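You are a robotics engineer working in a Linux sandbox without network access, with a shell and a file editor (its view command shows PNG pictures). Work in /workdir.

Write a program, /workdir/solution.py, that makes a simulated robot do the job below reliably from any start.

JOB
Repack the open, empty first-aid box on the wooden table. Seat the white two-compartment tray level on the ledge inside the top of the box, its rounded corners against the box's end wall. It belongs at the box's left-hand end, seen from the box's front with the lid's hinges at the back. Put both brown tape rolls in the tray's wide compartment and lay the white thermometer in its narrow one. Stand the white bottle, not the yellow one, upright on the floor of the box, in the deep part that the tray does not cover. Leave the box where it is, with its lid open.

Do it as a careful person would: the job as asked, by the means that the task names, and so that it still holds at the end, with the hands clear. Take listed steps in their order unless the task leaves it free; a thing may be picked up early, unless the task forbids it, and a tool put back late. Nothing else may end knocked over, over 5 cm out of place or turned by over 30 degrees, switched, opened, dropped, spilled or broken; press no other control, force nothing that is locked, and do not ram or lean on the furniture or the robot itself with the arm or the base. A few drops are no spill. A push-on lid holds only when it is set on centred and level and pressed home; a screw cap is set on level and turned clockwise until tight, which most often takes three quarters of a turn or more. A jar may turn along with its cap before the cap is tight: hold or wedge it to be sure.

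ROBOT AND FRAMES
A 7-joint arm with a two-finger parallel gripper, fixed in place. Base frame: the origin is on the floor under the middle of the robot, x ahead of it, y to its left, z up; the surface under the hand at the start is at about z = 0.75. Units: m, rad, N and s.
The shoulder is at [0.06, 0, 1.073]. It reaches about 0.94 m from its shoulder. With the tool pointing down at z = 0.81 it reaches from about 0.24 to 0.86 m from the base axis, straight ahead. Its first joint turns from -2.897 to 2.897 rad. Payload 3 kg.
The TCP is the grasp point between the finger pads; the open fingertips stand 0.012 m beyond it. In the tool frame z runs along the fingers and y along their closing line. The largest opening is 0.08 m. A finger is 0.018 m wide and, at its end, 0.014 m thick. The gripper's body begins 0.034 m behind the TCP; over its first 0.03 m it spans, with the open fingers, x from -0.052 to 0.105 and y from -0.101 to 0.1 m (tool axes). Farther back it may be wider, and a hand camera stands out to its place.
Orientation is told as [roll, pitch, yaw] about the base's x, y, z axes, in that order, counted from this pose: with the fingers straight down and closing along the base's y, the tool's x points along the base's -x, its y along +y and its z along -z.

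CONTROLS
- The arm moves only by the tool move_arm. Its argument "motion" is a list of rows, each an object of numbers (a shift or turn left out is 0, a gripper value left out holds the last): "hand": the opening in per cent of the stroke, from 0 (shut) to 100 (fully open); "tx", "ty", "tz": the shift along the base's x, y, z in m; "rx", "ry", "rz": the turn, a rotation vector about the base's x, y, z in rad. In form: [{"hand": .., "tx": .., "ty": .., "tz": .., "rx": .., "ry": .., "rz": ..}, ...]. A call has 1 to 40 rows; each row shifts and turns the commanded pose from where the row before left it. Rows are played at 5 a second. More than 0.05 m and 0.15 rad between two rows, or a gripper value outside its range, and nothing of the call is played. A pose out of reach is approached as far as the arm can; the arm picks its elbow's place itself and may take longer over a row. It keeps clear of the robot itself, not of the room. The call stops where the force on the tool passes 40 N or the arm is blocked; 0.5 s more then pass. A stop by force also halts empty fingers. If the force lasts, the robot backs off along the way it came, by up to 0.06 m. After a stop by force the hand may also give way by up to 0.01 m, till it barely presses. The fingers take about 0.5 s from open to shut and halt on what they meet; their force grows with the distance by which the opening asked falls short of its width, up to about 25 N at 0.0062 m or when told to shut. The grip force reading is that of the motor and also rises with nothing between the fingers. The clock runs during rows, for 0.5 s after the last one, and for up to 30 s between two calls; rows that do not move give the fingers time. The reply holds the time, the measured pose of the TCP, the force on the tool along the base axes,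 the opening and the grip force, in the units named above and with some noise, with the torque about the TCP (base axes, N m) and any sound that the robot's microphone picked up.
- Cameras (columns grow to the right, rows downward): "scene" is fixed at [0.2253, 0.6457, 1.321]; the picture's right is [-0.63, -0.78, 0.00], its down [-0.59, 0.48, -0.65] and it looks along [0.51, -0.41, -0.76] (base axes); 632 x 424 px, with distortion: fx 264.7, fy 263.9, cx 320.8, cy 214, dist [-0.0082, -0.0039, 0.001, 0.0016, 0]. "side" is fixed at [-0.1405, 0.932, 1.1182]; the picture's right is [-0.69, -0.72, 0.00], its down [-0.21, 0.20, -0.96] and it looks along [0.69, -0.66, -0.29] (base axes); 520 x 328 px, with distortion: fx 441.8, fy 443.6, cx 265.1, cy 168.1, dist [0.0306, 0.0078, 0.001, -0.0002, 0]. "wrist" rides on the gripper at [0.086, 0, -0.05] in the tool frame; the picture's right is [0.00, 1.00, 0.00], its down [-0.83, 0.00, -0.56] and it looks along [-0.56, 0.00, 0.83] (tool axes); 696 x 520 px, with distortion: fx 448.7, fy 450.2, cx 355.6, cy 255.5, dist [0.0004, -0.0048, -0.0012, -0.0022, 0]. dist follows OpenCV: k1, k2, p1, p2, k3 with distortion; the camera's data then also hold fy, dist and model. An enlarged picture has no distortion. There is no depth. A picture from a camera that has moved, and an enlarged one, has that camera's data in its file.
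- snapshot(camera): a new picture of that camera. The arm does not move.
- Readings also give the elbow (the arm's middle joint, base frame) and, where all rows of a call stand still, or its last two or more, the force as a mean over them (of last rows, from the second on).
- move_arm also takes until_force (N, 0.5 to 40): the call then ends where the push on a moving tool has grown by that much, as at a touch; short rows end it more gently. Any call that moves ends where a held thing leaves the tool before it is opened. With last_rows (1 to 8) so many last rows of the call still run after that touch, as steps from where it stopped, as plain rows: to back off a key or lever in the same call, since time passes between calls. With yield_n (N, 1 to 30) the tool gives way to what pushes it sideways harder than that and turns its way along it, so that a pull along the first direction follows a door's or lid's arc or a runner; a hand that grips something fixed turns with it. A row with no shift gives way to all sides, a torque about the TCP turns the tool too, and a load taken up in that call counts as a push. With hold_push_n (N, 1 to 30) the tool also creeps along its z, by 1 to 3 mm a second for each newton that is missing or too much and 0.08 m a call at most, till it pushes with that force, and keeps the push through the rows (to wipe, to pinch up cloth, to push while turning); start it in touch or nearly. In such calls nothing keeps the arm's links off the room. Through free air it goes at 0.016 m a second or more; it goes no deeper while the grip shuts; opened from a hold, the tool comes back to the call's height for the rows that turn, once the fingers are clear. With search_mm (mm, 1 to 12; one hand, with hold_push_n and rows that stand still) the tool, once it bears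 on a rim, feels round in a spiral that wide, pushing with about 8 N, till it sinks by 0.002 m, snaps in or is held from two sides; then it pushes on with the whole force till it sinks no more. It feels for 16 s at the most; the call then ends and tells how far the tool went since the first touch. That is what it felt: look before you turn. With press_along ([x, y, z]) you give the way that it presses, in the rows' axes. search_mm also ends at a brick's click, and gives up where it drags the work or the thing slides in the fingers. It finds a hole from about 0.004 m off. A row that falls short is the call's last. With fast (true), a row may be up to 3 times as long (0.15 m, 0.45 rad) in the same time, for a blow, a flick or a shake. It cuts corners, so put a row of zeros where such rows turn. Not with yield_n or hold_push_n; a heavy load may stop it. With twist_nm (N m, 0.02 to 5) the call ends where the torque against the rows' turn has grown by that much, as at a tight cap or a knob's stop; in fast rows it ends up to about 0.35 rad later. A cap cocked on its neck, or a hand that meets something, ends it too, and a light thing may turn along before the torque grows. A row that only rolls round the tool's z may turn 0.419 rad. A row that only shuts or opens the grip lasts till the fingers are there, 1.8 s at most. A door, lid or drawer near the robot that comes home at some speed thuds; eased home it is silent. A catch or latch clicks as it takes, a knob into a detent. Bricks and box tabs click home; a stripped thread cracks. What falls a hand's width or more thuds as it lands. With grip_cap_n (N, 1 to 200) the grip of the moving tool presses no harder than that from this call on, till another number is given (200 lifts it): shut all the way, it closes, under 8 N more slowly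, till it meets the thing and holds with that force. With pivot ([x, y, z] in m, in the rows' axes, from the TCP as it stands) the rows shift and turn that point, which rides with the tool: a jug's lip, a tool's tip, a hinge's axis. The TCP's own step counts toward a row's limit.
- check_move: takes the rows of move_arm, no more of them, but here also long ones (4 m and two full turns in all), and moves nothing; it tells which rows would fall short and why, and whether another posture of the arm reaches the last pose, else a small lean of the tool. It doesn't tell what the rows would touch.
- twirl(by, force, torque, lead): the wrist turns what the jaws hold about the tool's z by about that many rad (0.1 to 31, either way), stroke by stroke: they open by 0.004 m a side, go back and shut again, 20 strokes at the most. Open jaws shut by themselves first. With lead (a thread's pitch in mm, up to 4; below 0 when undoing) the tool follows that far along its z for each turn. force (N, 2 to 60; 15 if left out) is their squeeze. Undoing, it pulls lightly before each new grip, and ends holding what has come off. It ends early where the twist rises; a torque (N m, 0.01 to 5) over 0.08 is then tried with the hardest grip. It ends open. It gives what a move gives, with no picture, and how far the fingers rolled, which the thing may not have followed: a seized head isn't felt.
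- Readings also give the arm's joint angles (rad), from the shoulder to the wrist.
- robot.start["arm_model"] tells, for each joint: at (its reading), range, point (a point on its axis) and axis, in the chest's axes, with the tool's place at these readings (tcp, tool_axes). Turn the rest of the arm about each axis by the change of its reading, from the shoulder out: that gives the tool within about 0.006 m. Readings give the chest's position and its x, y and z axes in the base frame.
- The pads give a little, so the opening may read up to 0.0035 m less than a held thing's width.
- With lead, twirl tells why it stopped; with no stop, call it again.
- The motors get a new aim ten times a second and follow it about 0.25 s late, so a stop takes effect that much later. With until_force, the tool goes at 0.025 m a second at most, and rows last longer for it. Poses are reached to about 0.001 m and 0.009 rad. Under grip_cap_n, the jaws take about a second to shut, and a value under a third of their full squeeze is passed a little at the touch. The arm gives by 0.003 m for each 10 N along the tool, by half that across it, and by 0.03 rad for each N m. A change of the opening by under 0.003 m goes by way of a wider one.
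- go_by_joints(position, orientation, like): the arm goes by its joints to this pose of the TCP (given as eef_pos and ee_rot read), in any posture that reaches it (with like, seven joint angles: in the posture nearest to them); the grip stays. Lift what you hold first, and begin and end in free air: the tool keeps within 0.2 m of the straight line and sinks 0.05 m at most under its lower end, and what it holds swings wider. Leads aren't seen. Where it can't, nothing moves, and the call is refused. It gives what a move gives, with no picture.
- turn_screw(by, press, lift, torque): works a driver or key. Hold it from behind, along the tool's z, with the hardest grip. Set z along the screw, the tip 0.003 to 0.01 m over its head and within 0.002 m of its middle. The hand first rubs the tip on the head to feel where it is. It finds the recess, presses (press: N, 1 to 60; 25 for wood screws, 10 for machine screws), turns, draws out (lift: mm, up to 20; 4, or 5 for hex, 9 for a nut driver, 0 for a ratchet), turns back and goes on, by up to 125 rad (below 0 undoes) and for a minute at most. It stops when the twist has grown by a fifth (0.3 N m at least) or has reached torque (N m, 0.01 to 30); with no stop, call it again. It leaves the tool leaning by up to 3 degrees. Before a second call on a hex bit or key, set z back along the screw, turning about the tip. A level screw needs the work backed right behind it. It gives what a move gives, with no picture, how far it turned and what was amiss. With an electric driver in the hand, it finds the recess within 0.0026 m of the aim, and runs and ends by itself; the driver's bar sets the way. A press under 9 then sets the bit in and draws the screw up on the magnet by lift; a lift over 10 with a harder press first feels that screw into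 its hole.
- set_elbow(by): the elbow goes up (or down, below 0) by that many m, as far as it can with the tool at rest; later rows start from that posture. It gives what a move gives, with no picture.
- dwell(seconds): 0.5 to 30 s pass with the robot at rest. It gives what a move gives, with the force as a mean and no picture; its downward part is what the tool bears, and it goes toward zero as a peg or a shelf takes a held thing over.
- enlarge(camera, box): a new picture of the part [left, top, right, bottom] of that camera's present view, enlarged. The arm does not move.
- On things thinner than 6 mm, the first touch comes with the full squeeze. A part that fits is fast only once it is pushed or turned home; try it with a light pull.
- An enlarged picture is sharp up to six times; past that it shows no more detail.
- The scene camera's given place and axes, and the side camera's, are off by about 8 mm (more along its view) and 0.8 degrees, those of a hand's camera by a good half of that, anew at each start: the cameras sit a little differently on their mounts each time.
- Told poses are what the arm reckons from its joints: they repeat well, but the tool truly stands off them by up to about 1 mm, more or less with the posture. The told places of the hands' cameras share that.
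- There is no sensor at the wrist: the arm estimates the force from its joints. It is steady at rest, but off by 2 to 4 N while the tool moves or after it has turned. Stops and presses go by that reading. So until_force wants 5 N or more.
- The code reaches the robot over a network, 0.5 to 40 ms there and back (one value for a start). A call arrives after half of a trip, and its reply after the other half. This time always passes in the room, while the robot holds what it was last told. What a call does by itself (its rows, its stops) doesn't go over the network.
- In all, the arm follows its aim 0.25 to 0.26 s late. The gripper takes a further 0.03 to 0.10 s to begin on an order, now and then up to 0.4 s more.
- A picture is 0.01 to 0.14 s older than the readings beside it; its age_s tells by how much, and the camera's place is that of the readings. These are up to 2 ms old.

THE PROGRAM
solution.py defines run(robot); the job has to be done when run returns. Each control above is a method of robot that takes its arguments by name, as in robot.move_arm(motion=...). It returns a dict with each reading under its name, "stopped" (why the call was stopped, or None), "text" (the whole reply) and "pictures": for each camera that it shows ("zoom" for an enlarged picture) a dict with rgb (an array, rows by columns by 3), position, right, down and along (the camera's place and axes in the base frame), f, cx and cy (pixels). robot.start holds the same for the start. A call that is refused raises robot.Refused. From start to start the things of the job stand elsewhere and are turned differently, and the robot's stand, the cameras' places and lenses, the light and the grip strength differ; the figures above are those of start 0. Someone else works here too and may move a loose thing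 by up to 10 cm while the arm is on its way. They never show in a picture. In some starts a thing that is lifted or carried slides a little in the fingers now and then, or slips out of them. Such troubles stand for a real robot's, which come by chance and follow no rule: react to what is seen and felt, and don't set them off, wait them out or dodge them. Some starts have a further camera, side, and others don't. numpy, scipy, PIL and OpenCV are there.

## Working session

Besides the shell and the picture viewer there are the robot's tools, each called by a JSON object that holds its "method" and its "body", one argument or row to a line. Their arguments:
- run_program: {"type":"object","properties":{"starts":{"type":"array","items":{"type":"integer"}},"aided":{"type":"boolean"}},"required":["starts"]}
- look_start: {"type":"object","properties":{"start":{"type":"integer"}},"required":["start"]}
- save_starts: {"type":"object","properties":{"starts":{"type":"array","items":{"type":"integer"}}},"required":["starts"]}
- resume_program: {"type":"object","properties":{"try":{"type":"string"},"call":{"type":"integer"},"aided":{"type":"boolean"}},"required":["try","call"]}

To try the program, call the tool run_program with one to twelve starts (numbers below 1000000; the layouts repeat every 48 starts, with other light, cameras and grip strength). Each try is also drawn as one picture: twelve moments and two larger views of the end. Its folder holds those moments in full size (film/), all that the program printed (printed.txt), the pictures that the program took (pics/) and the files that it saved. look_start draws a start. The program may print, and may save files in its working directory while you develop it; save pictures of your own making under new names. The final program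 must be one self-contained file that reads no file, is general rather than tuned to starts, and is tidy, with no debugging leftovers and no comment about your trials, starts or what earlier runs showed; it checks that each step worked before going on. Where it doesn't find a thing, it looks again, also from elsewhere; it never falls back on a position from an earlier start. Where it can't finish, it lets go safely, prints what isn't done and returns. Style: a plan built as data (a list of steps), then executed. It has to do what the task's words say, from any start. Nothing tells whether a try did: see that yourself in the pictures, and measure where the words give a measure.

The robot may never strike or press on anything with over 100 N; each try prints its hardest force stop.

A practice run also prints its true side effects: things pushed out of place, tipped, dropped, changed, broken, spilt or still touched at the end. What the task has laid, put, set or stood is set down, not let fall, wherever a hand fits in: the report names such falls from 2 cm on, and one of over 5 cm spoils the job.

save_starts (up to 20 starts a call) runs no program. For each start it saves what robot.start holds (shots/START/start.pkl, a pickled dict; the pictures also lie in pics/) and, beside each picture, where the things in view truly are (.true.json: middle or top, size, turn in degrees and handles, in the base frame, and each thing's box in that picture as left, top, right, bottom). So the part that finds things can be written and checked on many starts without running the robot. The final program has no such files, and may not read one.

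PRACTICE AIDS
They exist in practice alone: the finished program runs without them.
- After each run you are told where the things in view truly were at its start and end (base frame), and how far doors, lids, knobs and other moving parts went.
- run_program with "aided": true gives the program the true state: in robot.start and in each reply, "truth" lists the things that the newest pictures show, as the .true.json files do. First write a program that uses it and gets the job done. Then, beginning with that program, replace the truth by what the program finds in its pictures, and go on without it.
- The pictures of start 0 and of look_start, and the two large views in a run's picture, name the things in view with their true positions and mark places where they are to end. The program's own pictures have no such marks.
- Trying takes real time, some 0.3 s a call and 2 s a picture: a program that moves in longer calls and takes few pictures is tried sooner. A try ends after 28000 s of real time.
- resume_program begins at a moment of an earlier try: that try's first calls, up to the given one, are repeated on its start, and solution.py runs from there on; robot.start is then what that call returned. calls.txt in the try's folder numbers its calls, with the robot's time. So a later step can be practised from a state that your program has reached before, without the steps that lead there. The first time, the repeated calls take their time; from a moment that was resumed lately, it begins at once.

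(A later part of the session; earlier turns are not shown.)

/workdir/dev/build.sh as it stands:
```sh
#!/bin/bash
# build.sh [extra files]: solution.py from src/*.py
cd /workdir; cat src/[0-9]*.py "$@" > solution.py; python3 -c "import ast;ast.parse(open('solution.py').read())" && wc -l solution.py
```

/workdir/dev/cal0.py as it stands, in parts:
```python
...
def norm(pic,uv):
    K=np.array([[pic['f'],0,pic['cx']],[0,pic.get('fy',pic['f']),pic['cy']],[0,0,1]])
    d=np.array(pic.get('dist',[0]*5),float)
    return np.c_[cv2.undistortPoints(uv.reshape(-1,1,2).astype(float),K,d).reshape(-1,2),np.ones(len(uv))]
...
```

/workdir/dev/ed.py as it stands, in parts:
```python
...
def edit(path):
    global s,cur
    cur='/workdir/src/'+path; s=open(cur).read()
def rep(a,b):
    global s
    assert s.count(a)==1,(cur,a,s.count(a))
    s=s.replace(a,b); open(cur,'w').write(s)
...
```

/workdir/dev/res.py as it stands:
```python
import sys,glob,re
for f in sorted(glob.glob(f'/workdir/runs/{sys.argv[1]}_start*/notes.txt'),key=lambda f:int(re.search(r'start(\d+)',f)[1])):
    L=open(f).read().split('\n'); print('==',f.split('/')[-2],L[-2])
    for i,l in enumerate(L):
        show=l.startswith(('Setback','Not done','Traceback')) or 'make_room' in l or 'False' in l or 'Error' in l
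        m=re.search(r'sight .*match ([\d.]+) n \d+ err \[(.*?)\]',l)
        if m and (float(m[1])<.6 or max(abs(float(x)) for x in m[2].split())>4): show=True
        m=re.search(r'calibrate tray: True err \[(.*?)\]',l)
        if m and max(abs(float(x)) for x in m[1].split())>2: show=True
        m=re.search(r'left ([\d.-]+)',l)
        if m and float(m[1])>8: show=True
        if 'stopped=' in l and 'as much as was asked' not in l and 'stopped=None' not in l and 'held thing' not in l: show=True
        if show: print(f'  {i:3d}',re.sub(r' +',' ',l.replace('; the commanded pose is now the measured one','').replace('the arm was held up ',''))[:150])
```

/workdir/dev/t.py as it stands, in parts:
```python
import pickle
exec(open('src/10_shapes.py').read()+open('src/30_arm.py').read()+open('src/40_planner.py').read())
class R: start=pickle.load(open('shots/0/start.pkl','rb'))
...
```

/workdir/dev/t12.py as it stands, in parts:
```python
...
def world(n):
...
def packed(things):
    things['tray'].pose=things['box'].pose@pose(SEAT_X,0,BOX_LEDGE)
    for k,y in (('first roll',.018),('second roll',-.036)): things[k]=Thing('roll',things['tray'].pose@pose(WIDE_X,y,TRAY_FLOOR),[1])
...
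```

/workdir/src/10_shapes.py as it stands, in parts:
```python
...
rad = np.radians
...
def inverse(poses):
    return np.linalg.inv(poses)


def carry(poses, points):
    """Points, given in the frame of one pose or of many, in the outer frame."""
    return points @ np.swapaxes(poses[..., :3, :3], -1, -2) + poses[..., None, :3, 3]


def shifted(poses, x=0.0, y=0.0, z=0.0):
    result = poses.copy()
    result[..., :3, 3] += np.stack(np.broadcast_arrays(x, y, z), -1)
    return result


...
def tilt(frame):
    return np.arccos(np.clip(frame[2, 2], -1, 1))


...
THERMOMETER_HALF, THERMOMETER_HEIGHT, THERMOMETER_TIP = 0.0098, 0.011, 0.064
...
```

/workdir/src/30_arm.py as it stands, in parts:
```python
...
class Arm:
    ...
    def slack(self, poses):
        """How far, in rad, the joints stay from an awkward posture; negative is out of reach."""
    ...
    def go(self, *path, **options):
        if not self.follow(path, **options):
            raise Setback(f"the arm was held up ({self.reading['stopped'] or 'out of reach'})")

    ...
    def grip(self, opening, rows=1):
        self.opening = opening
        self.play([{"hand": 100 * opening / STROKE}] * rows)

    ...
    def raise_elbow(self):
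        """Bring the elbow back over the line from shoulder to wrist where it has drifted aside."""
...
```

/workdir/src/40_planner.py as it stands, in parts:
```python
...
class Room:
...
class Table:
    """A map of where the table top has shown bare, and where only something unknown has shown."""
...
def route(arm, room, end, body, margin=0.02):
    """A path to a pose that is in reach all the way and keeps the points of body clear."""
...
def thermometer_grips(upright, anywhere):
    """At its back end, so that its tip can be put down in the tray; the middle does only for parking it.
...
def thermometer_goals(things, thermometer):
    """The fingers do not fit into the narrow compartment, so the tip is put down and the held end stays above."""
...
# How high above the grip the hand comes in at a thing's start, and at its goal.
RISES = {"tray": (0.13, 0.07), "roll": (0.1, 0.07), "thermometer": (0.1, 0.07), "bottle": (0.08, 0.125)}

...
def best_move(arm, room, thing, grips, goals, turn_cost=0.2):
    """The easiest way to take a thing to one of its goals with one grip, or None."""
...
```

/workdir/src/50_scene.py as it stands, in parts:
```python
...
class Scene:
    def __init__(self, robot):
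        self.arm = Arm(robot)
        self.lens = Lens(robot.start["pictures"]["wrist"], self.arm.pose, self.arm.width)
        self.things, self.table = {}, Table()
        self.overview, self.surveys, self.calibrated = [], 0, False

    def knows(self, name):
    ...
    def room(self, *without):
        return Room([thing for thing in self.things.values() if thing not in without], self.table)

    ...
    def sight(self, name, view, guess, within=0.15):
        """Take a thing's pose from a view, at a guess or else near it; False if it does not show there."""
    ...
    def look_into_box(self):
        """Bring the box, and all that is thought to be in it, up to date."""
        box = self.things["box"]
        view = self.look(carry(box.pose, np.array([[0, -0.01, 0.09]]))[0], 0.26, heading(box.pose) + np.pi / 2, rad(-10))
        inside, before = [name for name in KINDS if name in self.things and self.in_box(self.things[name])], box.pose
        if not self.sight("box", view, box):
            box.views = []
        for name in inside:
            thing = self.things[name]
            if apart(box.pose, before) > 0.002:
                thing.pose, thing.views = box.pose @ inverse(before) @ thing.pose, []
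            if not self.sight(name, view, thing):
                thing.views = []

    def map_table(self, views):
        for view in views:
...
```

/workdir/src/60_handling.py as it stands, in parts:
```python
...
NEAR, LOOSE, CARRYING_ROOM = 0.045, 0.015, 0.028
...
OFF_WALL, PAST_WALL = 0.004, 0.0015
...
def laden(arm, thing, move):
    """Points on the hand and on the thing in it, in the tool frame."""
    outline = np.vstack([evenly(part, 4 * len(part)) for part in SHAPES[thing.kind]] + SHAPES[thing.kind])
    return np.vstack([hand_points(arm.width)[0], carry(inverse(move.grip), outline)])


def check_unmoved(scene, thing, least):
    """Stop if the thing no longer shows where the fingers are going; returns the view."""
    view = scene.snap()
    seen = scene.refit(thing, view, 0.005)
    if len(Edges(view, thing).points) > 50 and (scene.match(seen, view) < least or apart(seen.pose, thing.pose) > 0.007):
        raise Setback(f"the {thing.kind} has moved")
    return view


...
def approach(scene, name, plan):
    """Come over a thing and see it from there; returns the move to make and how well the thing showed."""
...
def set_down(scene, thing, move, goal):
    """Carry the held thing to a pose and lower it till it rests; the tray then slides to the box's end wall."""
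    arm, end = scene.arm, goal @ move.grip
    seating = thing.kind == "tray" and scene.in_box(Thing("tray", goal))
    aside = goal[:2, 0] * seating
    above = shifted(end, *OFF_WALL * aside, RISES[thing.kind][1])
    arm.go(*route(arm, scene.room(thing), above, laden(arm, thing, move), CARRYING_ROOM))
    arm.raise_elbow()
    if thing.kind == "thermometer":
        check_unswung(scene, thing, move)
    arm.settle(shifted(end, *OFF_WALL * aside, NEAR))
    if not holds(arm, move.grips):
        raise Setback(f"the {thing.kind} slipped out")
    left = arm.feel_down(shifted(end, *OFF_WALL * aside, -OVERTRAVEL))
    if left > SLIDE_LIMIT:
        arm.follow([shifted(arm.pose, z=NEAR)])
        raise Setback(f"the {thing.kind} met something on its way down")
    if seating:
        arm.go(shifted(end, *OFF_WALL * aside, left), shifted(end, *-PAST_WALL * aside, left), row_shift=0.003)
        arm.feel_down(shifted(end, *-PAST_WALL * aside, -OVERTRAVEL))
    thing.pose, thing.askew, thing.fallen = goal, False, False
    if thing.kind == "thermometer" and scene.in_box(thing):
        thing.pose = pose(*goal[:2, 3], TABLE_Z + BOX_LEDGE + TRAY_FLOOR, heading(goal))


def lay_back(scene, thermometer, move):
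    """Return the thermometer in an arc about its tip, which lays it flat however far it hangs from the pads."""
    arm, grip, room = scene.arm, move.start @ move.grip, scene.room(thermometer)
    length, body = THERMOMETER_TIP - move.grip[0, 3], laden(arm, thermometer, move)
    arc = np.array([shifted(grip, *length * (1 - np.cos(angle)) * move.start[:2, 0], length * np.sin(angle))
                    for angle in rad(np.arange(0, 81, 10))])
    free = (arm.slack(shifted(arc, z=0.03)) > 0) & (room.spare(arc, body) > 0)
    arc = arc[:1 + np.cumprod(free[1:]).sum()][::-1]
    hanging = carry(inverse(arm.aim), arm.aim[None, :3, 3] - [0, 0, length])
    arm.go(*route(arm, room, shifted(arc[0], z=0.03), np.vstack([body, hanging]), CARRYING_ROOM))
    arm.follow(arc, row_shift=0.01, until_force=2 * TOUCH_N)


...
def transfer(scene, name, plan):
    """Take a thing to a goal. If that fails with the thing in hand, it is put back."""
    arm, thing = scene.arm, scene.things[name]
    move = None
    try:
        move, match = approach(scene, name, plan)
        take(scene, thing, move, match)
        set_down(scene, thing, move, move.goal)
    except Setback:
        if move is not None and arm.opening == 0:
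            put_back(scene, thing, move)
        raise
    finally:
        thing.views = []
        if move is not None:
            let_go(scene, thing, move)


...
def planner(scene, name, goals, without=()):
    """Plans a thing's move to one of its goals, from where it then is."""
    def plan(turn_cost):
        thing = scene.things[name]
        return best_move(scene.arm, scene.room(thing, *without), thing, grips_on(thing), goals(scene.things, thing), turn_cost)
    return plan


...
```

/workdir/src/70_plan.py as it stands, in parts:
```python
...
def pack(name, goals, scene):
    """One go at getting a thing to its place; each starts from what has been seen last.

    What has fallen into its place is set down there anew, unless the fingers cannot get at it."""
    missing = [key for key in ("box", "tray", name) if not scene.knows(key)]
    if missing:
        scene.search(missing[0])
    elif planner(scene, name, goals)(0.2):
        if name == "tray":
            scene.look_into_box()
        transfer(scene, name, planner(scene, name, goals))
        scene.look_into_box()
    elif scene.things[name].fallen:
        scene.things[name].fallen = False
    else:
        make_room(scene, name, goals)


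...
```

View /workdir/view/a.png

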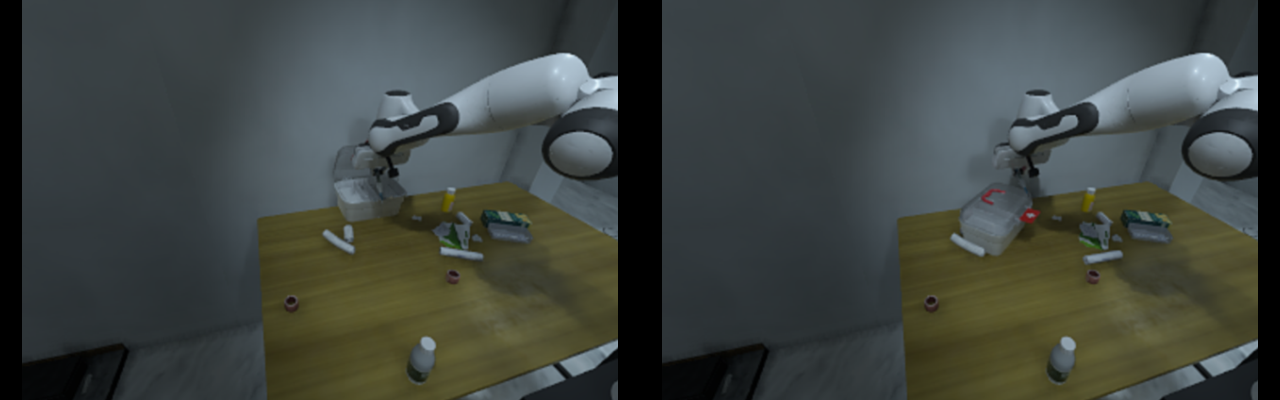

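```bash
cd /workdir/dev && python3 - <<'PYEOF'
import ed
ed.edit('60_handling.py')
ed.rep('''def check_unmoved(scene, thing, least):''','''def carry_to(scene, thing, move, end):
    """Carry the held thing clear over everything; the thermometer so high that it may come to dangle."""
    body = laden(scene.arm, thing, move)
    if thing.kind == "thermometer":
        tip = carry(inverse(move.grip), np.array([[THERMOMETER_TIP - CARRYING_ROOM / 2, 0, 0]]))[0]
        swung = [(np.sign(tip[0]) * np.cos(angle), 0, np.sin(angle)) for angle in rad(np.arange(20, 111, 15))]
        body = np.vstack([body, np.linalg.norm(tip) * np.array(swung)])
    scene.arm.go(*route(scene.arm, scene.room(thing), end, body, CARRYING_ROOM))
    scene.arm.raise_elbow()


def check_unmoved(scene, thing, least):''')
ed.rep('''    above = shifted(end, *OFF_WALL * aside, RISES[thing.kind][1])
    arm.go(*route(arm, scene.room(thing), above, laden(arm, thing, move), CARRYING_ROOM))
    arm.raise_elbow()
''','''    carry_to(scene, thing, move, shifted(end, *OFF_WALL * aside, RISES[thing.kind][1]))
''')
ed.rep('''    hanging = carry(inverse(arm.aim), arm.aim[None, :3, 3] - [0, 0, length])
    arm.go(*route(arm, room, shifted(arc[0], z=0.03), np.vstack([body, hanging]), CARRYING_ROOM))
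''','''    carry_to(scene, thermometer, move, shifted(arc[0], z=0.03))
''')
ed.rep('''        move, match = approach(scene, name, plan)
''','''        move, match = approach(scene, name, plan)
        scene.box_checked = False
''')
ed.edit('40_planner.py')
ed.rep('"thermometer": (0.1, 0.07)','"thermometer": (0.1, 0.115)')
ed.edit('50_scene.py')
ed.rep('''        self.overview, self.surveys, self.calibrated = [], 0, False
''','''        self.overview, self.surveys = [], 0
        self.calibrated = self.box_checked = False
''')
ed.rep('''            if not self.sight(name, view, thing):
                thing.views = []
''','''            if not self.sight(name, view, thing):
                thing.views = []
        self.box_checked = True
''')
ed.edit('70_plan.py')
ed.rep('''    elif planner(scene, name, goals)(0.2):
        if name == "tray":
            scene.look_into_box()
''','''    elif not scene.box_checked:
        scene.look_into_box()
    elif planner(scene, name, goals)(0.2):
''')
ed.rep('goes=12','goes=18')
PYEOF
cat t13.py | head -30; cat t20.py | head -30
```

```text
from lib import *
IN_HAND=np.array([.008,.001,.008,.02,.15,.02])
for run in sorted(glob.glob('/workdir/runs/016*/log.pkl')):
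    run=run.split('/')[-2]; L,lens=load(run); out=[]
    for l in L:
        if l['tag'].startswith('held') and l['tag'].split()[1] in ('tray','thermometer'):
            lens.error=l['lens']; v=view_of(l,lens); kind=l['tag'].split()[1]; tool=tool_of(l['read'])
            t=Thing(kind,tool@inverse(l['grip'])); m0=Edges(v,t,plain=True).match(); P=t.pose
            fit([(t,[v])],.005,plain=True,play=IN_HAND,frame=tool); d=inverse(tool)@t.pose@l['grip']
            out.append(f"{l['tag'][4:8]} {m0:.2f}>{Edges(v,t,plain=True).match():.2f} lk{likeness(v,kind,P[None])[0]:.2f} {d[[0,2],3]*1000} {np.degrees(turn_between(np.eye(4),d))[1]:.1f}")
    print(run[4:],' | '.join(out))
from t14 import *
from t12 import world
for run,idx in (('022_start26',(13,14)),('022_start13',(15,16)),('022_start27',(16,17)),('022_start2',(15,16)),('022_start29',(15,16)),('022_start34',(17,18)),('018_start28',(14,15)),('018_start35',(14,15)),('018_start31',(22,23))):
    L,lens=load(run); lens_for(run,L,lens); views=[view_of(L[i],lens) for i in idx]
    r=[r for k,T,r in true_poses(L[idx[0]]['truth']) if k=='tray'][0]
    B=[T for l in L[:idx[1]+1] for T in truths(l,'box')][-1]; box=Thing('box',B); out=[]; best=(0,)
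    for seed,(turn,h) in enumerate(product((.2,3.3),(.02,.075))):
        guess=pose(*(np.array(r['centre'])[:2]+[.04,.02]),.75+h,rad(r['yaw'])+turn); t0=time.time()
        t=find_askew(views,Thing('tray',guess),[box]); m=min(Edges(v,t,[box]).match() for v in views)
        out.append(f"{np.linalg.norm(t.middle-r['centre'])*1000:.1f} {m:.2f}")
        if m>best[0]: best=(m,t)
    arm,things=world(int(run.split('start')[1])); things['tray']=t=best[1]; things['box']=box
    room=Room([x for x in things.values() if x is not t],Table())
    mv=best_move(arm,room,t,grips_on(t),seat_goals(things,t)); G=grips_on(t,True)
    _,c1=best_ends(arm,room,Choices(t.pose[None],np.zeros(1)),G.poses,G.opening,.13)
    print(run,' | '.join(out),'%.1fs'%(time.time()-t0),None if mv is None else (mv.grip[:3,3]*1000,mv.grip[:3,2]),sorted({tuple((g[:2,3]*1000).round().astype(int).tolist()) for g in G.poses[np.isfinite(c1)]})[:7])
```

```bash
cd /workdir/dev && ls ../shots | tr '\n' ' '; cat > t29.py <<'PYEOF'
from t12 import *
for n in range(36):
    try: arm,things=world(n)
    except FileNotFoundError: continue
    if 'thermometer' not in things or 'box' not in things or 'tray' not in things: print(n,'missing'); continue
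    packed(things); th=things['thermometer']; room=Room([t for t in things.values() if t is not th],Table()); out=[]
    for rise in (.07,.115):
        RISES['thermometer']=(.1,rise)
        m=best_move(arm,room,th,thermometer_grips(True,False),thermometer_goals(things,th))
        out.append('None' if m is None else f"{m.grip[0,3]*1000:.0f} {m.grip[0,0]:.0f} lean {np.degrees(np.arcsin(m.grip[0,2])):.0f} sl {np.degrees(tilt(m.goal)):.0f} z {m.goal[2,3]:.3f} slack {arm.slack(shifted((m.goal@m.grip)[None],z=rise))[0]:.2f}")
    print(n,' | '.join(out))
PYEOF
python3 t29.py
```

```text
0 1 10 11 12 13 14 15 16 17 18 19 2 20 21 22 23 24 25 26 27 28 29 3 30 31 32 33 34 35 4 5 6 7 8 9 0 -40 -1 lean 0 sl 21 z 0.839 slack 0.37 | -40 -1 lean 0 sl 21 z 0.839 slack 0.45
1 -40 1 lean 8 sl 21 z 0.839 slack 0.58 | -40 1 lean 8 sl 21 z 0.839 slack 0.55
2 None | None
3 None | None
4 -40 1 lean 0 sl 21 z 0.839 slack 0.45 | -40 1 lean 0 sl 21 z 0.839 slack 0.50
5 -46 1 lean 8 sl 21 z 0.836 slack 0.54 | -46 1 lean 8 sl 21 z 0.836 slack 0.51
6 -40 1 lean 0 sl 21 z 0.839 slack 0.40 | -40 1 lean 0 sl 21 z 0.839 slack 0.37
7 -40 -1 lean 0 sl 21 z 0.839 slack 0.37 | -40 -1 lean 0 sl 21 z 0.839 slack 0.45
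8 -40 1 lean 0 sl 21 z 0.839 slack 0.43 | -40 1 lean 0 sl 21 z 0.839 slack 0.51
9 -40 -1 lean 0 sl 21 z 0.839 slack 0.37 | -40 -1 lean 0 sl 21 z 0.839 slack 0.45
10 -40 1 lean 8 sl 21 z 0.839 slack 0.58 | -40 1 lean 8 sl 21 z 0.839 slack 0.55
11 -40 -1 lean 0 sl 21 z 0.839 slack 0.43 | -40 -1 lean 0 sl 21 z 0.839 slack 0.51
12 -40 1 lean 0 sl 21 z 0.839 slack 0.37 | -40 1 lean 0 sl 21 z 0.839 slack 0.45
13 -40 -1 lean -8 sl 21 z 0.839 slack 0.13 | -40 -1 lean -8 sl 21 z 0.839 slack 0.14
14 -40 -1 lean 0 sl 21 z 0.839 slack 0.45 | -40 -1 lean 0 sl 21 z 0.839 slack 0.50
15 -40 1 lean 8 sl 21 z 0.839 slack 0.54 | -40 1 lean 8 sl 21 z 0.839 slack 0.62
16 -40 -1 lean -8 sl 21 z 0.839 slack 0.32 | -40 -1 lean -8 sl 21 z 0.839 slack 0.32
17 -40 1 lean 8 sl 21 z 0.839 slack 0.32 | -40 1 lean 8 sl 21 z 0.839 slack 0.27
18 -40 -1 lean 0 sl 21 z 0.839 slack 0.45 | -40 -1 lean 0 sl 21 z 0.839 slack 0.50
19 None | None
20 -40 1 lean 15 sl 21 z 0.836 slack 0.30 | -40 1 lean 15 sl 21 z 0.836 slack 0.24
21 -40 -1 lean 0 sl 21 z 0.839 slack 0.35 | -40 -1 lean 0 sl 21 z 0.839 slack 0.32
22 -40 1 lean 15 sl 21 z 0.836 slack 0.59 | -40 1 lean 15 sl 21 z 0.836 slack 0.54
23 missing
24 -40 1 lean 0 sl 21 z 0.839 slack 0.43 | -40 1 lean 0 sl 21 z 0.839 slack 0.51
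25 -40 -1 lean -15 sl 21 z 0.839 slack 0.24 | -40 -1 lean -15 sl 21 z 0.839 slack 0.20
26 None | None
27 -40 -1 lean 0 sl 21 z 0.839 slack 0.47 | -40 -1 lean 0 sl 21 z 0.839 slack 0.44
28 -40 1 lean 8 sl 21 z 0.839 slack 0.54 | -40 1 lean 8 sl 21 z 0.839 slack 0.63
29 -40 -1 lean 0 sl 21 z 0.839 slack 0.32 | -40 -1 lean 0 sl 21 z 0.839 slack 0.40
30 -40 -1 lean 0 sl 21 z 0.839 slack 0.37 | -40 -1 lean 0 sl 21 z 0.839 slack 0.45
31 -40 -1 lean 0 sl 21 z 0.839 slack 0.32 | -40 -1 lean 0 sl 21 z 0.839 slack 0.40
32 -40 1 lean -8 sl 21 z 0.839 slack 0.36 | -40 1 lean -8 sl 21 z 0.839 slack 0.41
33 -40 -1 lean -8 sl 21 z 0.839 slack 0.23 | -40 -1 lean -8 sl 21 z 0.839 slack 0.30
34 -40 1 lean 8 sl 21 z 0.839 slack 0.58 | -40 1 lean 8 sl 21 z 0.839 slack 0.55
35 -40 1 lean 0 sl 21 z 0.839 slack 0.22 | -40 1 lean 0 sl 21 z 0.839 slack 0.18
```

```bash
cd /workdir && echo "dict(steps=[0,3], events={'thermometer': ('swing', 25, 45)})" > dev/chaos.txt && dev/build.sh dev/trace.py dev/chaos.py
```

```text
1860 solution.py
```

{"method": "run_program", "body": {
  "starts": [2,5,20,35,25,0],
  "aided": true
}}

```text
start 2: the program ran to its end; ended at 265 s after 153 calls; force stops 0; side effects: none; picture: runs/026_start2/film.png
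truly, at the start (base frame, m): lift-out tray middle [0.574, 0.249, 0.766], turned 58.0 degrees; first-aid box ledge top [0.777, 0.294, 0.814], turned -89.0 degrees; plaster tape roll middle [0.531, 0.438, 0.762], turned -147.0 degrees; wide tray well top [0.563, 0.232, 0.753], turned 58.0 degrees; plaster tape roll middle [0.301, 0.602, 0.762], turned -2.0 degrees; digital thermometer middle [0.385, 0.531, 0.755], turned 99.0 degrees; narrow tray well top [0.595, 0.283, 0.753], turned 58.0 degrees; alcohol bottle middle [0.307, 0.484, 0.806], turned 114.0 degrees; first-aid box well top [0.779, 0.183, 0.753], turned -89.0 degrees; bottle cap middle [0.76, -0.043, 0.839], turned -58.0 degrees; clear case lid middle [0.56, -0.148, 0.778], turned to -0.0 degrees (shut 0.0, open 95.0); carton flap middle [0.649, -0.12, 0.771], turned to -0.0 degrees (shut 0.0, open 88.0); paper scrap middle [0.578, -0.033, 0.754], its own corners [[0.557, -0.039, 0.75], [0.589, -0.052, 0.75], [0.593, -0.03, 0.755], [0.568, -0.014, 0.75]], 100% lying open; iodine swab sachet middle [0.57, -0.131, 0.758]; alcohol swab sachet middle [0.575, -0.125, 0.756]; clear plastic case middle [0.559, -0.148, 0.761], turned -118.0 degrees
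truly, at the end (base frame, m): lift-out tray middle [0.778, 0.294, 0.831], turned -89.0 degrees; first-aid box ledge top [0.778, 0.295, 0.814], turned -90.0 degrees; plaster tape roll middle [0.531, 0.438, 0.762], turned -147.0 degrees; wide tray well top [0.778, 0.314, 0.817], turned -89.0 degrees; plaster tape roll middle [0.301, 0.602, 0.762], turned -2.0 degrees; digital thermometer middle [0.772, 0.253, 0.823], turned -179.0 degrees; narrow tray well top [0.778, 0.254, 0.817], turned -89.0 degrees; alcohol bottle middle [0.244, 0.452, 0.806], turned 169.0 degrees; first-aid box well top [0.778, 0.184, 0.753], turned -90.0 degrees; long wrapped bandage middle [0.516, 0.084, 0.762]; torn foil wrapper middle [0.612, 0.031, 0.753], its own corners [[0.592, 0.102, 0.75], [0.531, 0.041, 0.762], [0.636, -0.049, 0.77], [0.684, 0.022, 0.759]], 100% lying open; torn paper sleeve middle [0.641, 0.064, 0.754], its own corners [[0.612, 0.088, 0.754], [0.63, 0.032, 0.759], [0.674, 0.042, 0.765], [0.654, 0.098, 0.76]], 100% lying open; paper scrap middle [0.578, -0.033, 0.754], its own corners [[0.557, -0.039, 0.75], [0.589, -0.052, 0.75], [0.593, -0.03, 0.755], [0.568, -0.014, 0.75]], 100% lying open; bottle cap middle [0.76, -0.043, 0.839], turned -58.0 degrees; clear case lid middle [0.56, -0.148, 0.778], turned to -0.0 degrees (shut 0.0, open 95.0); short wrapped bandage middle [0.671, -0.055, 0.763]
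truly, parts that move: clear case lid turns from 0 (shut) to 95 (open) degrees: -0 at the start, -0 to -0 on the way, -0 at the end; carton flap turns from 0 (shut) to 88 (open) degrees: -0 at the start, -0 to -0 on the way, -0 at the end; red latch turns from 0 (shut) to 70 (open) degrees: 70.7 at the start, 70.7 to 70.7 on the way, 70.7 at the end; first-aid box lid turns from 0 (shut) to 90 (open) degrees: 107.7 at the start, 107.7 to 107.9 on the way, 107.9 at the end; red carry handle turns from 0 (shut) to 90 (open) degrees: 0.3 at the start, 0.3 to 0.3 on the way, 0.3 at the end; thermometer button slides from 0 (shut) to 1 (open) mm: -0 at the start, -0 to -0 on the way, -0 at the end
The box is packed.

start 5: the program ran to its end; ended at 223 s after 128 calls; force stops 0; side effects: none; picture: runs/026_start5/film.png
truly, at the start (base frame, m): lift-out tray middle [0.515, 0.394, 0.766], turned -172.0 degrees; first-aid box ledge top [0.777, 0.294, 0.814], turned -89.0 degrees; plaster tape roll middle [0.472, 0.626, 0.762], turned 17.0 degrees; wide tray well top [0.535, 0.397, 0.753], turned -172.0 degrees; plaster tape roll middle [0.444, 0.169, 0.762], turned 16.0 degrees; digital thermometer middle [0.341, 0.362, 0.755], turned -118.0 degrees; narrow tray well top [0.475, 0.389, 0.753], turned -172.0 degrees; alcohol bottle middle [0.251, 0.4, 0.806], turned -43.0 degrees; clear case lid middle [0.56, -0.148, 0.778], turned to -0.0 degrees (shut 0.0, open 95.0); iodine swab sachet middle [0.57, -0.131, 0.758]; clear plastic case middle [0.559, -0.148, 0.761], turned -118.0 degrees; alcohol swab sachet middle [0.546, -0.173, 0.756]; paper scrap middle [0.578, -0.033, 0.754], its own corners [[0.557, -0.039, 0.75], [0.589, -0.052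, 0.75], [0.593, -0.03, 0.755], [0.568, -0.014, 0.75]], 100% lying open; alcohol swab sachet middle [0.575, -0.125, 0.756]; long wrapped bandage middle [0.516, 0.084, 0.762]; cough syrup carton middle [0.615, -0.184, 0.771], turned -28.0 degrees
truly, at the end (base frame, m): lift-out tray middle [0.777, 0.294, 0.831], turned -89.0 degrees; first-aid box ledge top [0.777, 0.295, 0.814], turned -90.0 degrees; plaster tape roll middle [0.472, 0.626, 0.762], turned 17.0 degrees; wide tray well top [0.776, 0.314, 0.817], turned -89.0 degrees; plaster tape roll middle [0.444, 0.169, 0.762], turned 16.0 degrees; digital thermometer middle [0.772, 0.254, 0.823], turned -179.0 degrees; narrow tray well top [0.777, 0.254, 0.817], turned -89.0 degrees; alcohol bottle middle [0.251, 0.4, 0.806], turned -43.0 degrees; long wrapped bandage middle [0.516, 0.084, 0.762]; torn foil wrapper middle [0.612, 0.031, 0.753], its own corners [[0.592, 0.102, 0.75], [0.531, 0.041, 0.762], [0.636, -0.049, 0.77], [0.684, 0.022, 0.759]], 100% lying open; torn paper sleeve middle [0.641, 0.064, 0.754], its own corners [[0.612, 0.088, 0.754], [0.63, 0.032, 0.759], [0.674, 0.042, 0.765], [0.654, 0.098, 0.76]], 100% lying open; paper scrap middle [0.578, -0.033, 0.754], its own corners [[0.557, -0.039, 0.75], [0.589, -0.052, 0.75], [0.593, -0.03, 0.755], [0.568, -0.014, 0.75]], 100% lying open; bottle cap middle [0.251, 0.4, 0.857], turned -43.0 degrees; bottle cap middle [0.76, -0.043, 0.839], turned -58.0 degrees; clear case lid middle [0.56, -0.148, 0.778], turned to -0.0 degrees (shut 0.0, open 95.0); short wrapped bandage middle [0.671, -0.055, 0.763]
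truly, parts that move: clear case lid turns from 0 (shut) to 95 (open) degrees: -0 at the start, -0 to -0 on the way, -0 at the end; thermometer button slides from 0 (shut) to 1 (open) mm: -0 at the start, -0 to -0 on the way, -0 at the end; red latch turns from 0 (shut) to 70 (open) degrees: 70.7 at the start, 70.7 to 70.7 on the way, 70.7 at the end; first-aid box lid turns from 0 (shut) to 90 (open) degrees: 107.7 at the start, 107.7 to 108.3 on the way, 108.3 at the end; red carry handle turns from 0 (shut) to 90 (open) degrees: 0.3 at the start, 0.3 to 0.3 on the way, 0.3 at the end
The box is packed.

start 20: the program ran to its end; ended at 248 s after 145 calls; force stops 0; side effects: none; picture: runs/026_start20/film.png
truly, at the start (base frame, m): lift-out tray middle [0.531, 0.544, 0.766], turned -48.0 degrees; first-aid box ledge top [0.303, 0.695, 0.814], turned 46.0 degrees; plaster tape roll middle [0.254, 0.399, 0.762], turned -22.0 degrees; wide tray well top [0.518, 0.558, 0.753], turned -48.0 degrees; plaster tape roll middle [0.612, 0.204, 0.762], turned 157.0 degrees; digital thermometer middle [0.389, 0.201, 0.755], turned -68.0 degrees; narrow tray well top [0.558, 0.514, 0.753], turned -48.0 degrees; alcohol bottle middle [0.719, 0.434, 0.806], turned 88.0 degrees; long gauze roll middle [0.277, 0.515, 0.763]; thermometer button middle [0.369, 0.25, 0.762], slid to -0.0 (shut 0.0, open 0.001); short gauze roll middle [0.287, 0.572, 0.764]; bottle cap middle [0.719, 0.434, 0.857], turned 88.0 degrees; first-aid box middle [0.34, 0.736, 0.802], turned 46.0 degrees
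truly, at the end (base frame, m): lift-out tray middle [0.304, 0.696, 0.831], turned 46.0 degrees; first-aid box ledge top [0.302, 0.694, 0.814], turned 45.0 degrees; plaster tape roll middle [0.254, 0.399, 0.762], turned -22.0 degrees; wide tray well top [0.29, 0.682, 0.817], turned 46.0 degrees; plaster tape roll middle [0.612, 0.204, 0.762], turned 157.0 degrees; digital thermometer middle [0.338, 0.719, 0.823], turned -44.0 degrees; narrow tray well top [0.331, 0.725, 0.817], turned 46.0 degrees; alcohol bottle middle [0.719, 0.434, 0.806], turned 88.0 degrees; long gauze roll middle [0.277, 0.515, 0.763]; short gauze roll middle [0.287, 0.572, 0.764]
truly, parts that move: thermometer button slides from 0 (shut) to 1 (open) mm: -0 at the start, -0 to -0 on the way, -0 at the end; red latch turns from 0 (shut) to 70 (open) degrees: 70.7 at the start, 70.7 to 70.7 on the way, 70.7 at the end; first-aid box lid turns from 0 (shut) to 90 (open) degrees: 107.7 at the start, 107.7 to 108 on the way, 108 at the end; red carry handle turns from 0 (shut) to 90 (open) degrees: 0.3 at the start, 0.3 to 0.3 on the way, 0.3 at the end
The box is packed.

start 35: the program ran to its end; ended at 254 s after 142 calls; force stops 0; side effects: none; picture: runs/026_start35/film.png
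truly, at the start (base frame, m): lift-out tray middle [0.616, 0.337, 0.766], turned 8.0 degrees; first-aid box ledge top [0.827, 0.344, 0.814], turned -89.0 degrees; plaster tape roll middle [0.593, 0.648, 0.762], turned 125.0 degrees; wide tray well top [0.596, 0.334, 0.753], turned 8.0 degrees; plaster tape roll middle [0.349, 0.314, 0.762], turned -85.0 degrees; digital thermometer middle [0.479, 0.531, 0.755], turned -173.0 degrees; narrow tray well top [0.656, 0.343, 0.753], turned 8.0 degrees; alcohol bottle middle [0.308, 0.247, 0.806], turned -24.0 degrees; bottle cap middle [0.308, 0.247, 0.857], turned -24.0 degrees; thermometer button middle [0.532, 0.537, 0.762], slid to -0.0 (shut 0.0, open 0.001)
truly, at the end (base frame, m): lift-out tray middle [0.826, 0.344, 0.831], turned -89.0 degrees; first-aid box ledge top [0.826, 0.345, 0.814], turned -90.0 degrees; plaster tape roll middle [0.593, 0.648, 0.762], turned 125.0 degrees; wide tray well top [0.826, 0.364, 0.817], turned -89.0 degrees; plaster tape roll middle [0.349, 0.314, 0.762], turned -85.0 degrees; digital thermometer middle [0.818, 0.302, 0.823], turned -180.0 degrees; narrow tray well top [0.827, 0.304, 0.817], turned -89.0 degrees; alcohol bottle middle [0.308, 0.247, 0.806], turned -24.0 degrees; bottle cap middle [0.308, 0.247, 0.857], turned -24.0 degrees; long wrapped bandage middle [0.567, 0.134, 0.762]; paper scrap middle [0.628, 0.017, 0.754], its own corners [[0.607, 0.011, 0.75], [0.639, -0.002, 0.75], [0.643, 0.02, 0.755], [0.618, 0.036, 0.75]], 100% lying open; torn foil wrapper middle [0.662, 0.081, 0.753], its own corners [[0.642, 0.151, 0.75], [0.581, 0.091, 0.762], [0.686, 0.001, 0.77], [0.734, 0.072, 0.759]], 100% lying open; torn paper sleeve middle [0.691, 0.114, 0.754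], its own corners [[0.662, 0.138, 0.754], [0.68, 0.082, 0.759], [0.724, 0.092, 0.765], [0.704, 0.147, 0.76]], 100% lying open; clear case lid middle [0.609, -0.098, 0.778], turned to -0.0 degrees (shut 0.0, open 95.0); iodine swab sachet middle [0.62, -0.081, 0.758]; alcohol swab sachet middle [0.625, -0.075, 0.756]
truly, parts that move: thermometer button slides from 0 (shut) to 1 (open) mm: -0 at the start, -0 to -0 on the way, -0 at the end; clear case lid turns from 0 (shut) to 95 (open) degrees: -0 at the start, -0 to -0 on the way, -0 at the end; red latch turns from 0 (shut) to 70 (open) degrees: 70.7 at the start, 70.7 to 70.7 on the way, 70.7 at the end; first-aid box lid turns from 0 (shut) to 90 (open) degrees: 107.7 at the start, 107.7 to 108.4 on the way, 108.4 at the end; red carry handle turns from 0 (shut) to 90 (open) degrees: 0.3 at the start, 0.3 to 0.3 on the way, 0.3 at the end
The box is packed.

start 25: the program ran to its end; ended at 242 s after 128 calls; force stops 0; side effects: none; picture: runs/026_start25/film.png
truly, at the start (base frame, m): lift-out tray middle [0.459, 0.61, 0.766], turned 173.0 degrees; first-aid box ledge top [0.233, 0.765, 0.814], turned 46.0 degrees; plaster tape roll middle [0.198, 0.269, 0.762], turned 100.0 degrees; wide tray well top [0.479, 0.608, 0.753], turned 173.0 degrees; plaster tape roll middle [0.573, 0.339, 0.762], turned 88.0 degrees; digital thermometer middle [0.282, 0.319, 0.755], turned 96.0 degrees; narrow tray well top [0.419, 0.615, 0.753], turned 173.0 degrees; alcohol bottle middle [0.714, 0.484, 0.806], turned 150.0 degrees; first-aid box well top [0.31, 0.845, 0.753], turned 46.0 degrees; long gauze roll middle [0.206, 0.586, 0.763]; short gauze roll middle [0.216, 0.643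, 0.764]; red latch middle [0.151, 0.921, 1.047], turned to 70.7 degrees (shut 0.0, open 70.0); thermometer button middle [0.288, 0.265, 0.762], slid to -0.0 (shut 0.0, open 0.001); first-aid box middle [0.27, 0.807, 0.802], turned 46.0 degrees; first-aid box lid middle [0.163, 0.91, 0.932], turned to 107.7 degrees (shut 0.0, open 90.0)
truly, at the end (base frame, m): lift-out tray middle [0.233, 0.766, 0.831], turned 46.0 degrees; first-aid box ledge top [0.232, 0.765, 0.814], turned 46.0 degrees; plaster tape roll middle [0.198, 0.269, 0.762], turned 100.0 degrees; wide tray well top [0.219, 0.752, 0.817], turned 46.0 degrees; plaster tape roll middle [0.573, 0.339, 0.762], turned 88.0 degrees; digital thermometer middle [0.267, 0.792, 0.823], turned -44.0 degrees; narrow tray well top [0.261, 0.795, 0.817], turned 46.0 degrees; alcohol bottle middle [0.714, 0.484, 0.806], turned 150.0 degrees; long gauze roll middle [0.206, 0.586, 0.763]; short gauze roll middle [0.216, 0.643, 0.764]
truly, parts that move: red latch turns from 0 (shut) to 70 (open) degrees: 70.7 at the start, 70.7 to 70.7 on the way, 70.7 at the end; thermometer button slides from 0 (shut) to 1 (open) mm: -0 at the start, -0 to -0 on the way, -0 at the end; first-aid box lid turns from 0 (shut) to 90 (open) degrees: 107.7 at the start, 107.7 to 108 on the way, 108 at the end; red carry handle turns from 0 (shut) to 90 (open) degrees: 0.3 at the start, 0.3 to 0.3 on the way, 0.3 at the end
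The box is packed.

start 0: the program ran to its end; ended at 203 s after 123 calls; force stops 0; side effects: none; picture: runs/026_start0/film.png
truly, at the start (base frame, m): lift-out tray middle [0.509, 0.246, 0.766], turned -72.0 degrees; first-aid box ledge top [0.777, 0.294, 0.814], turned -89.0 degrees; plaster tape roll middle [0.512, 0.38, 0.762], turned -105.0 degrees; wide tray well top [0.503, 0.265, 0.753], turned -72.0 degrees; plaster tape roll middle [0.36, 0.618, 0.762], turned -140.0 degrees; digital thermometer middle [0.465, 0.655, 0.755], turned 10.0 degrees; narrow tray well top [0.522, 0.208, 0.753], turned -72.0 degrees; alcohol bottle middle [0.29, 0.299, 0.806], turned -104.0 degrees; bottle cap middle [0.29, 0.299, 0.857], turned -104.0 degrees; long wrapped bandage middle [0.517, 0.084, 0.762]; torn paper sleeve middle [0.641, 0.064, 0.754], its own corners [[0.612, 0.088, 0.754], [0.63, 0.032, 0.759], [0.674, 0.042, 0.765], [0.654, 0.098, 0.76]], 100% lying open; long gauze roll middle [0.669, 0.44, 0.763]; torn foil wrapper middle [0.612, 0.031, 0.753], its own corners [[0.592, 0.101, 0.75], [0.531, 0.041, 0.762], [0.636, -0.049, 0.77], [0.684, 0.022, 0.759]], 100% lying open; short gauze roll middle [0.702, 0.392, 0.764]
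truly, at the end (base frame, m): lift-out tray middle [0.776, 0.293, 0.831], turned -90.0 degrees; first-aid box ledge top [0.776, 0.295, 0.814], turned -90.0 degrees; plaster tape roll middle [0.512, 0.38, 0.762], turned -105.0 degrees; wide tray well top [0.776, 0.313, 0.817], turned -90.0 degrees; plaster tape roll middle [0.36, 0.616, 0.762], turned -140.0 degrees; digital thermometer middle [0.775, 0.254, 0.824], turned -179.0 degrees; narrow tray well top [0.776, 0.253, 0.817], turned -90.0 degrees; alcohol bottle middle [0.29, 0.299, 0.806], turned -104.0 degrees; bottle cap middle [0.29, 0.299, 0.857], turned -104.0 degrees; long wrapped bandage middle [0.517, 0.084, 0.762]; torn foil wrapper middle [0.612, 0.031, 0.753], its own corners [[0.592, 0.101, 0.75], [0.531, 0.041, 0.762], [0.636, -0.049, 0.77], [0.684, 0.022, 0.759]], 100% lying open; torn paper sleeve middle [0.641, 0.064, 0.754], its own corners [[0.612, 0.088, 0.754], [0.63, 0.032, 0.759], [0.674, 0.042, 0.765], [0.654, 0.098, 0.76]], 100% lying open; paper scrap middle [0.578, -0.033, 0.754], its own corners [[0.557, -0.039, 0.75], [0.589, -0.052, 0.75], [0.593, -0.03, 0.755], [0.568, -0.014, 0.75]], 100% lying open; bottle cap middle [0.76, -0.043, 0.839], turned -58.0 degrees; clear case lid middle [0.559, -0.148, 0.778], turned to -0.0 degrees (shut 0.0, open 95.0); short wrapped bandage middle [0.671, -0.055, 0.763]
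truly, parts that move: clear case lid turns from 0 (shut) to 95 (open) degrees: -0 at the start, -0 to -0 on the way, -0 at the end; thermometer button slides from 0 (shut) to 1 (open) mm: -0 at the start, -0 to -0 on the way, -0 at the end; red latch turns from 0 (shut) to 70 (open) degrees: 70.7 at the start, 70.7 to 70.7 on the way, 70.7 at the end; first-aid box lid turns from 0 (shut) to 90 (open) degrees: 107.7 at the start, 107.7 to 108.6 on the way, 108.6 at the end; red carry handle turns from 0 (shut) to 90 (open) degrees: 0.3 at the start, 0.3 to 0.3 on the way, 0.3 at the end
The box is packed.
```

```bash
cd /workdir && python3 dev/res.py 026 | cut -c1-150; dev/build.sh dev/trace.py
```

```text
== 026_start0 cpu 30 rss 220
   56 Setback: (stopped in row 3: the held thing left the tool).
   58  91 149s p20 sight thermometer thermometer: False 
== 026_start2 cpu 31 rss 225
   44  68 130s p17 make_room thermometer
   84 Setback: the thermometer has shifted in the fingers.
== 026_start5 cpu 29 rss 210
   56 Setback: the thermometer has shifted in the fingers.
== 026_start20 cpu 31 rss 271
   34 Setback: (stopped in row 7: the held thing left the tool).
   36  54 105s p16 sight_askew tray tray: True askew False match [0.98, 0.98] err [-1.1 0.7 0.5] yaw -0.1 tilt 0/0
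   72 Setback: the thermometer has shifted in the fingers.
== 026_start25 cpu 20 rss 215
   55 Setback: the thermometer has shifted in the fingers.
== 026_start35 cpu 40 rss 275
   26  43 95s p13 make_room tray
   42  72 134s p18 sight_askew tray tray: True askew False match [0.98, 0.98] err [-0.6 -0.7 0.5] yaw 0.6 tilt 0/0
   73 Setback: the thermometer has moved.
1813 solution.py
```

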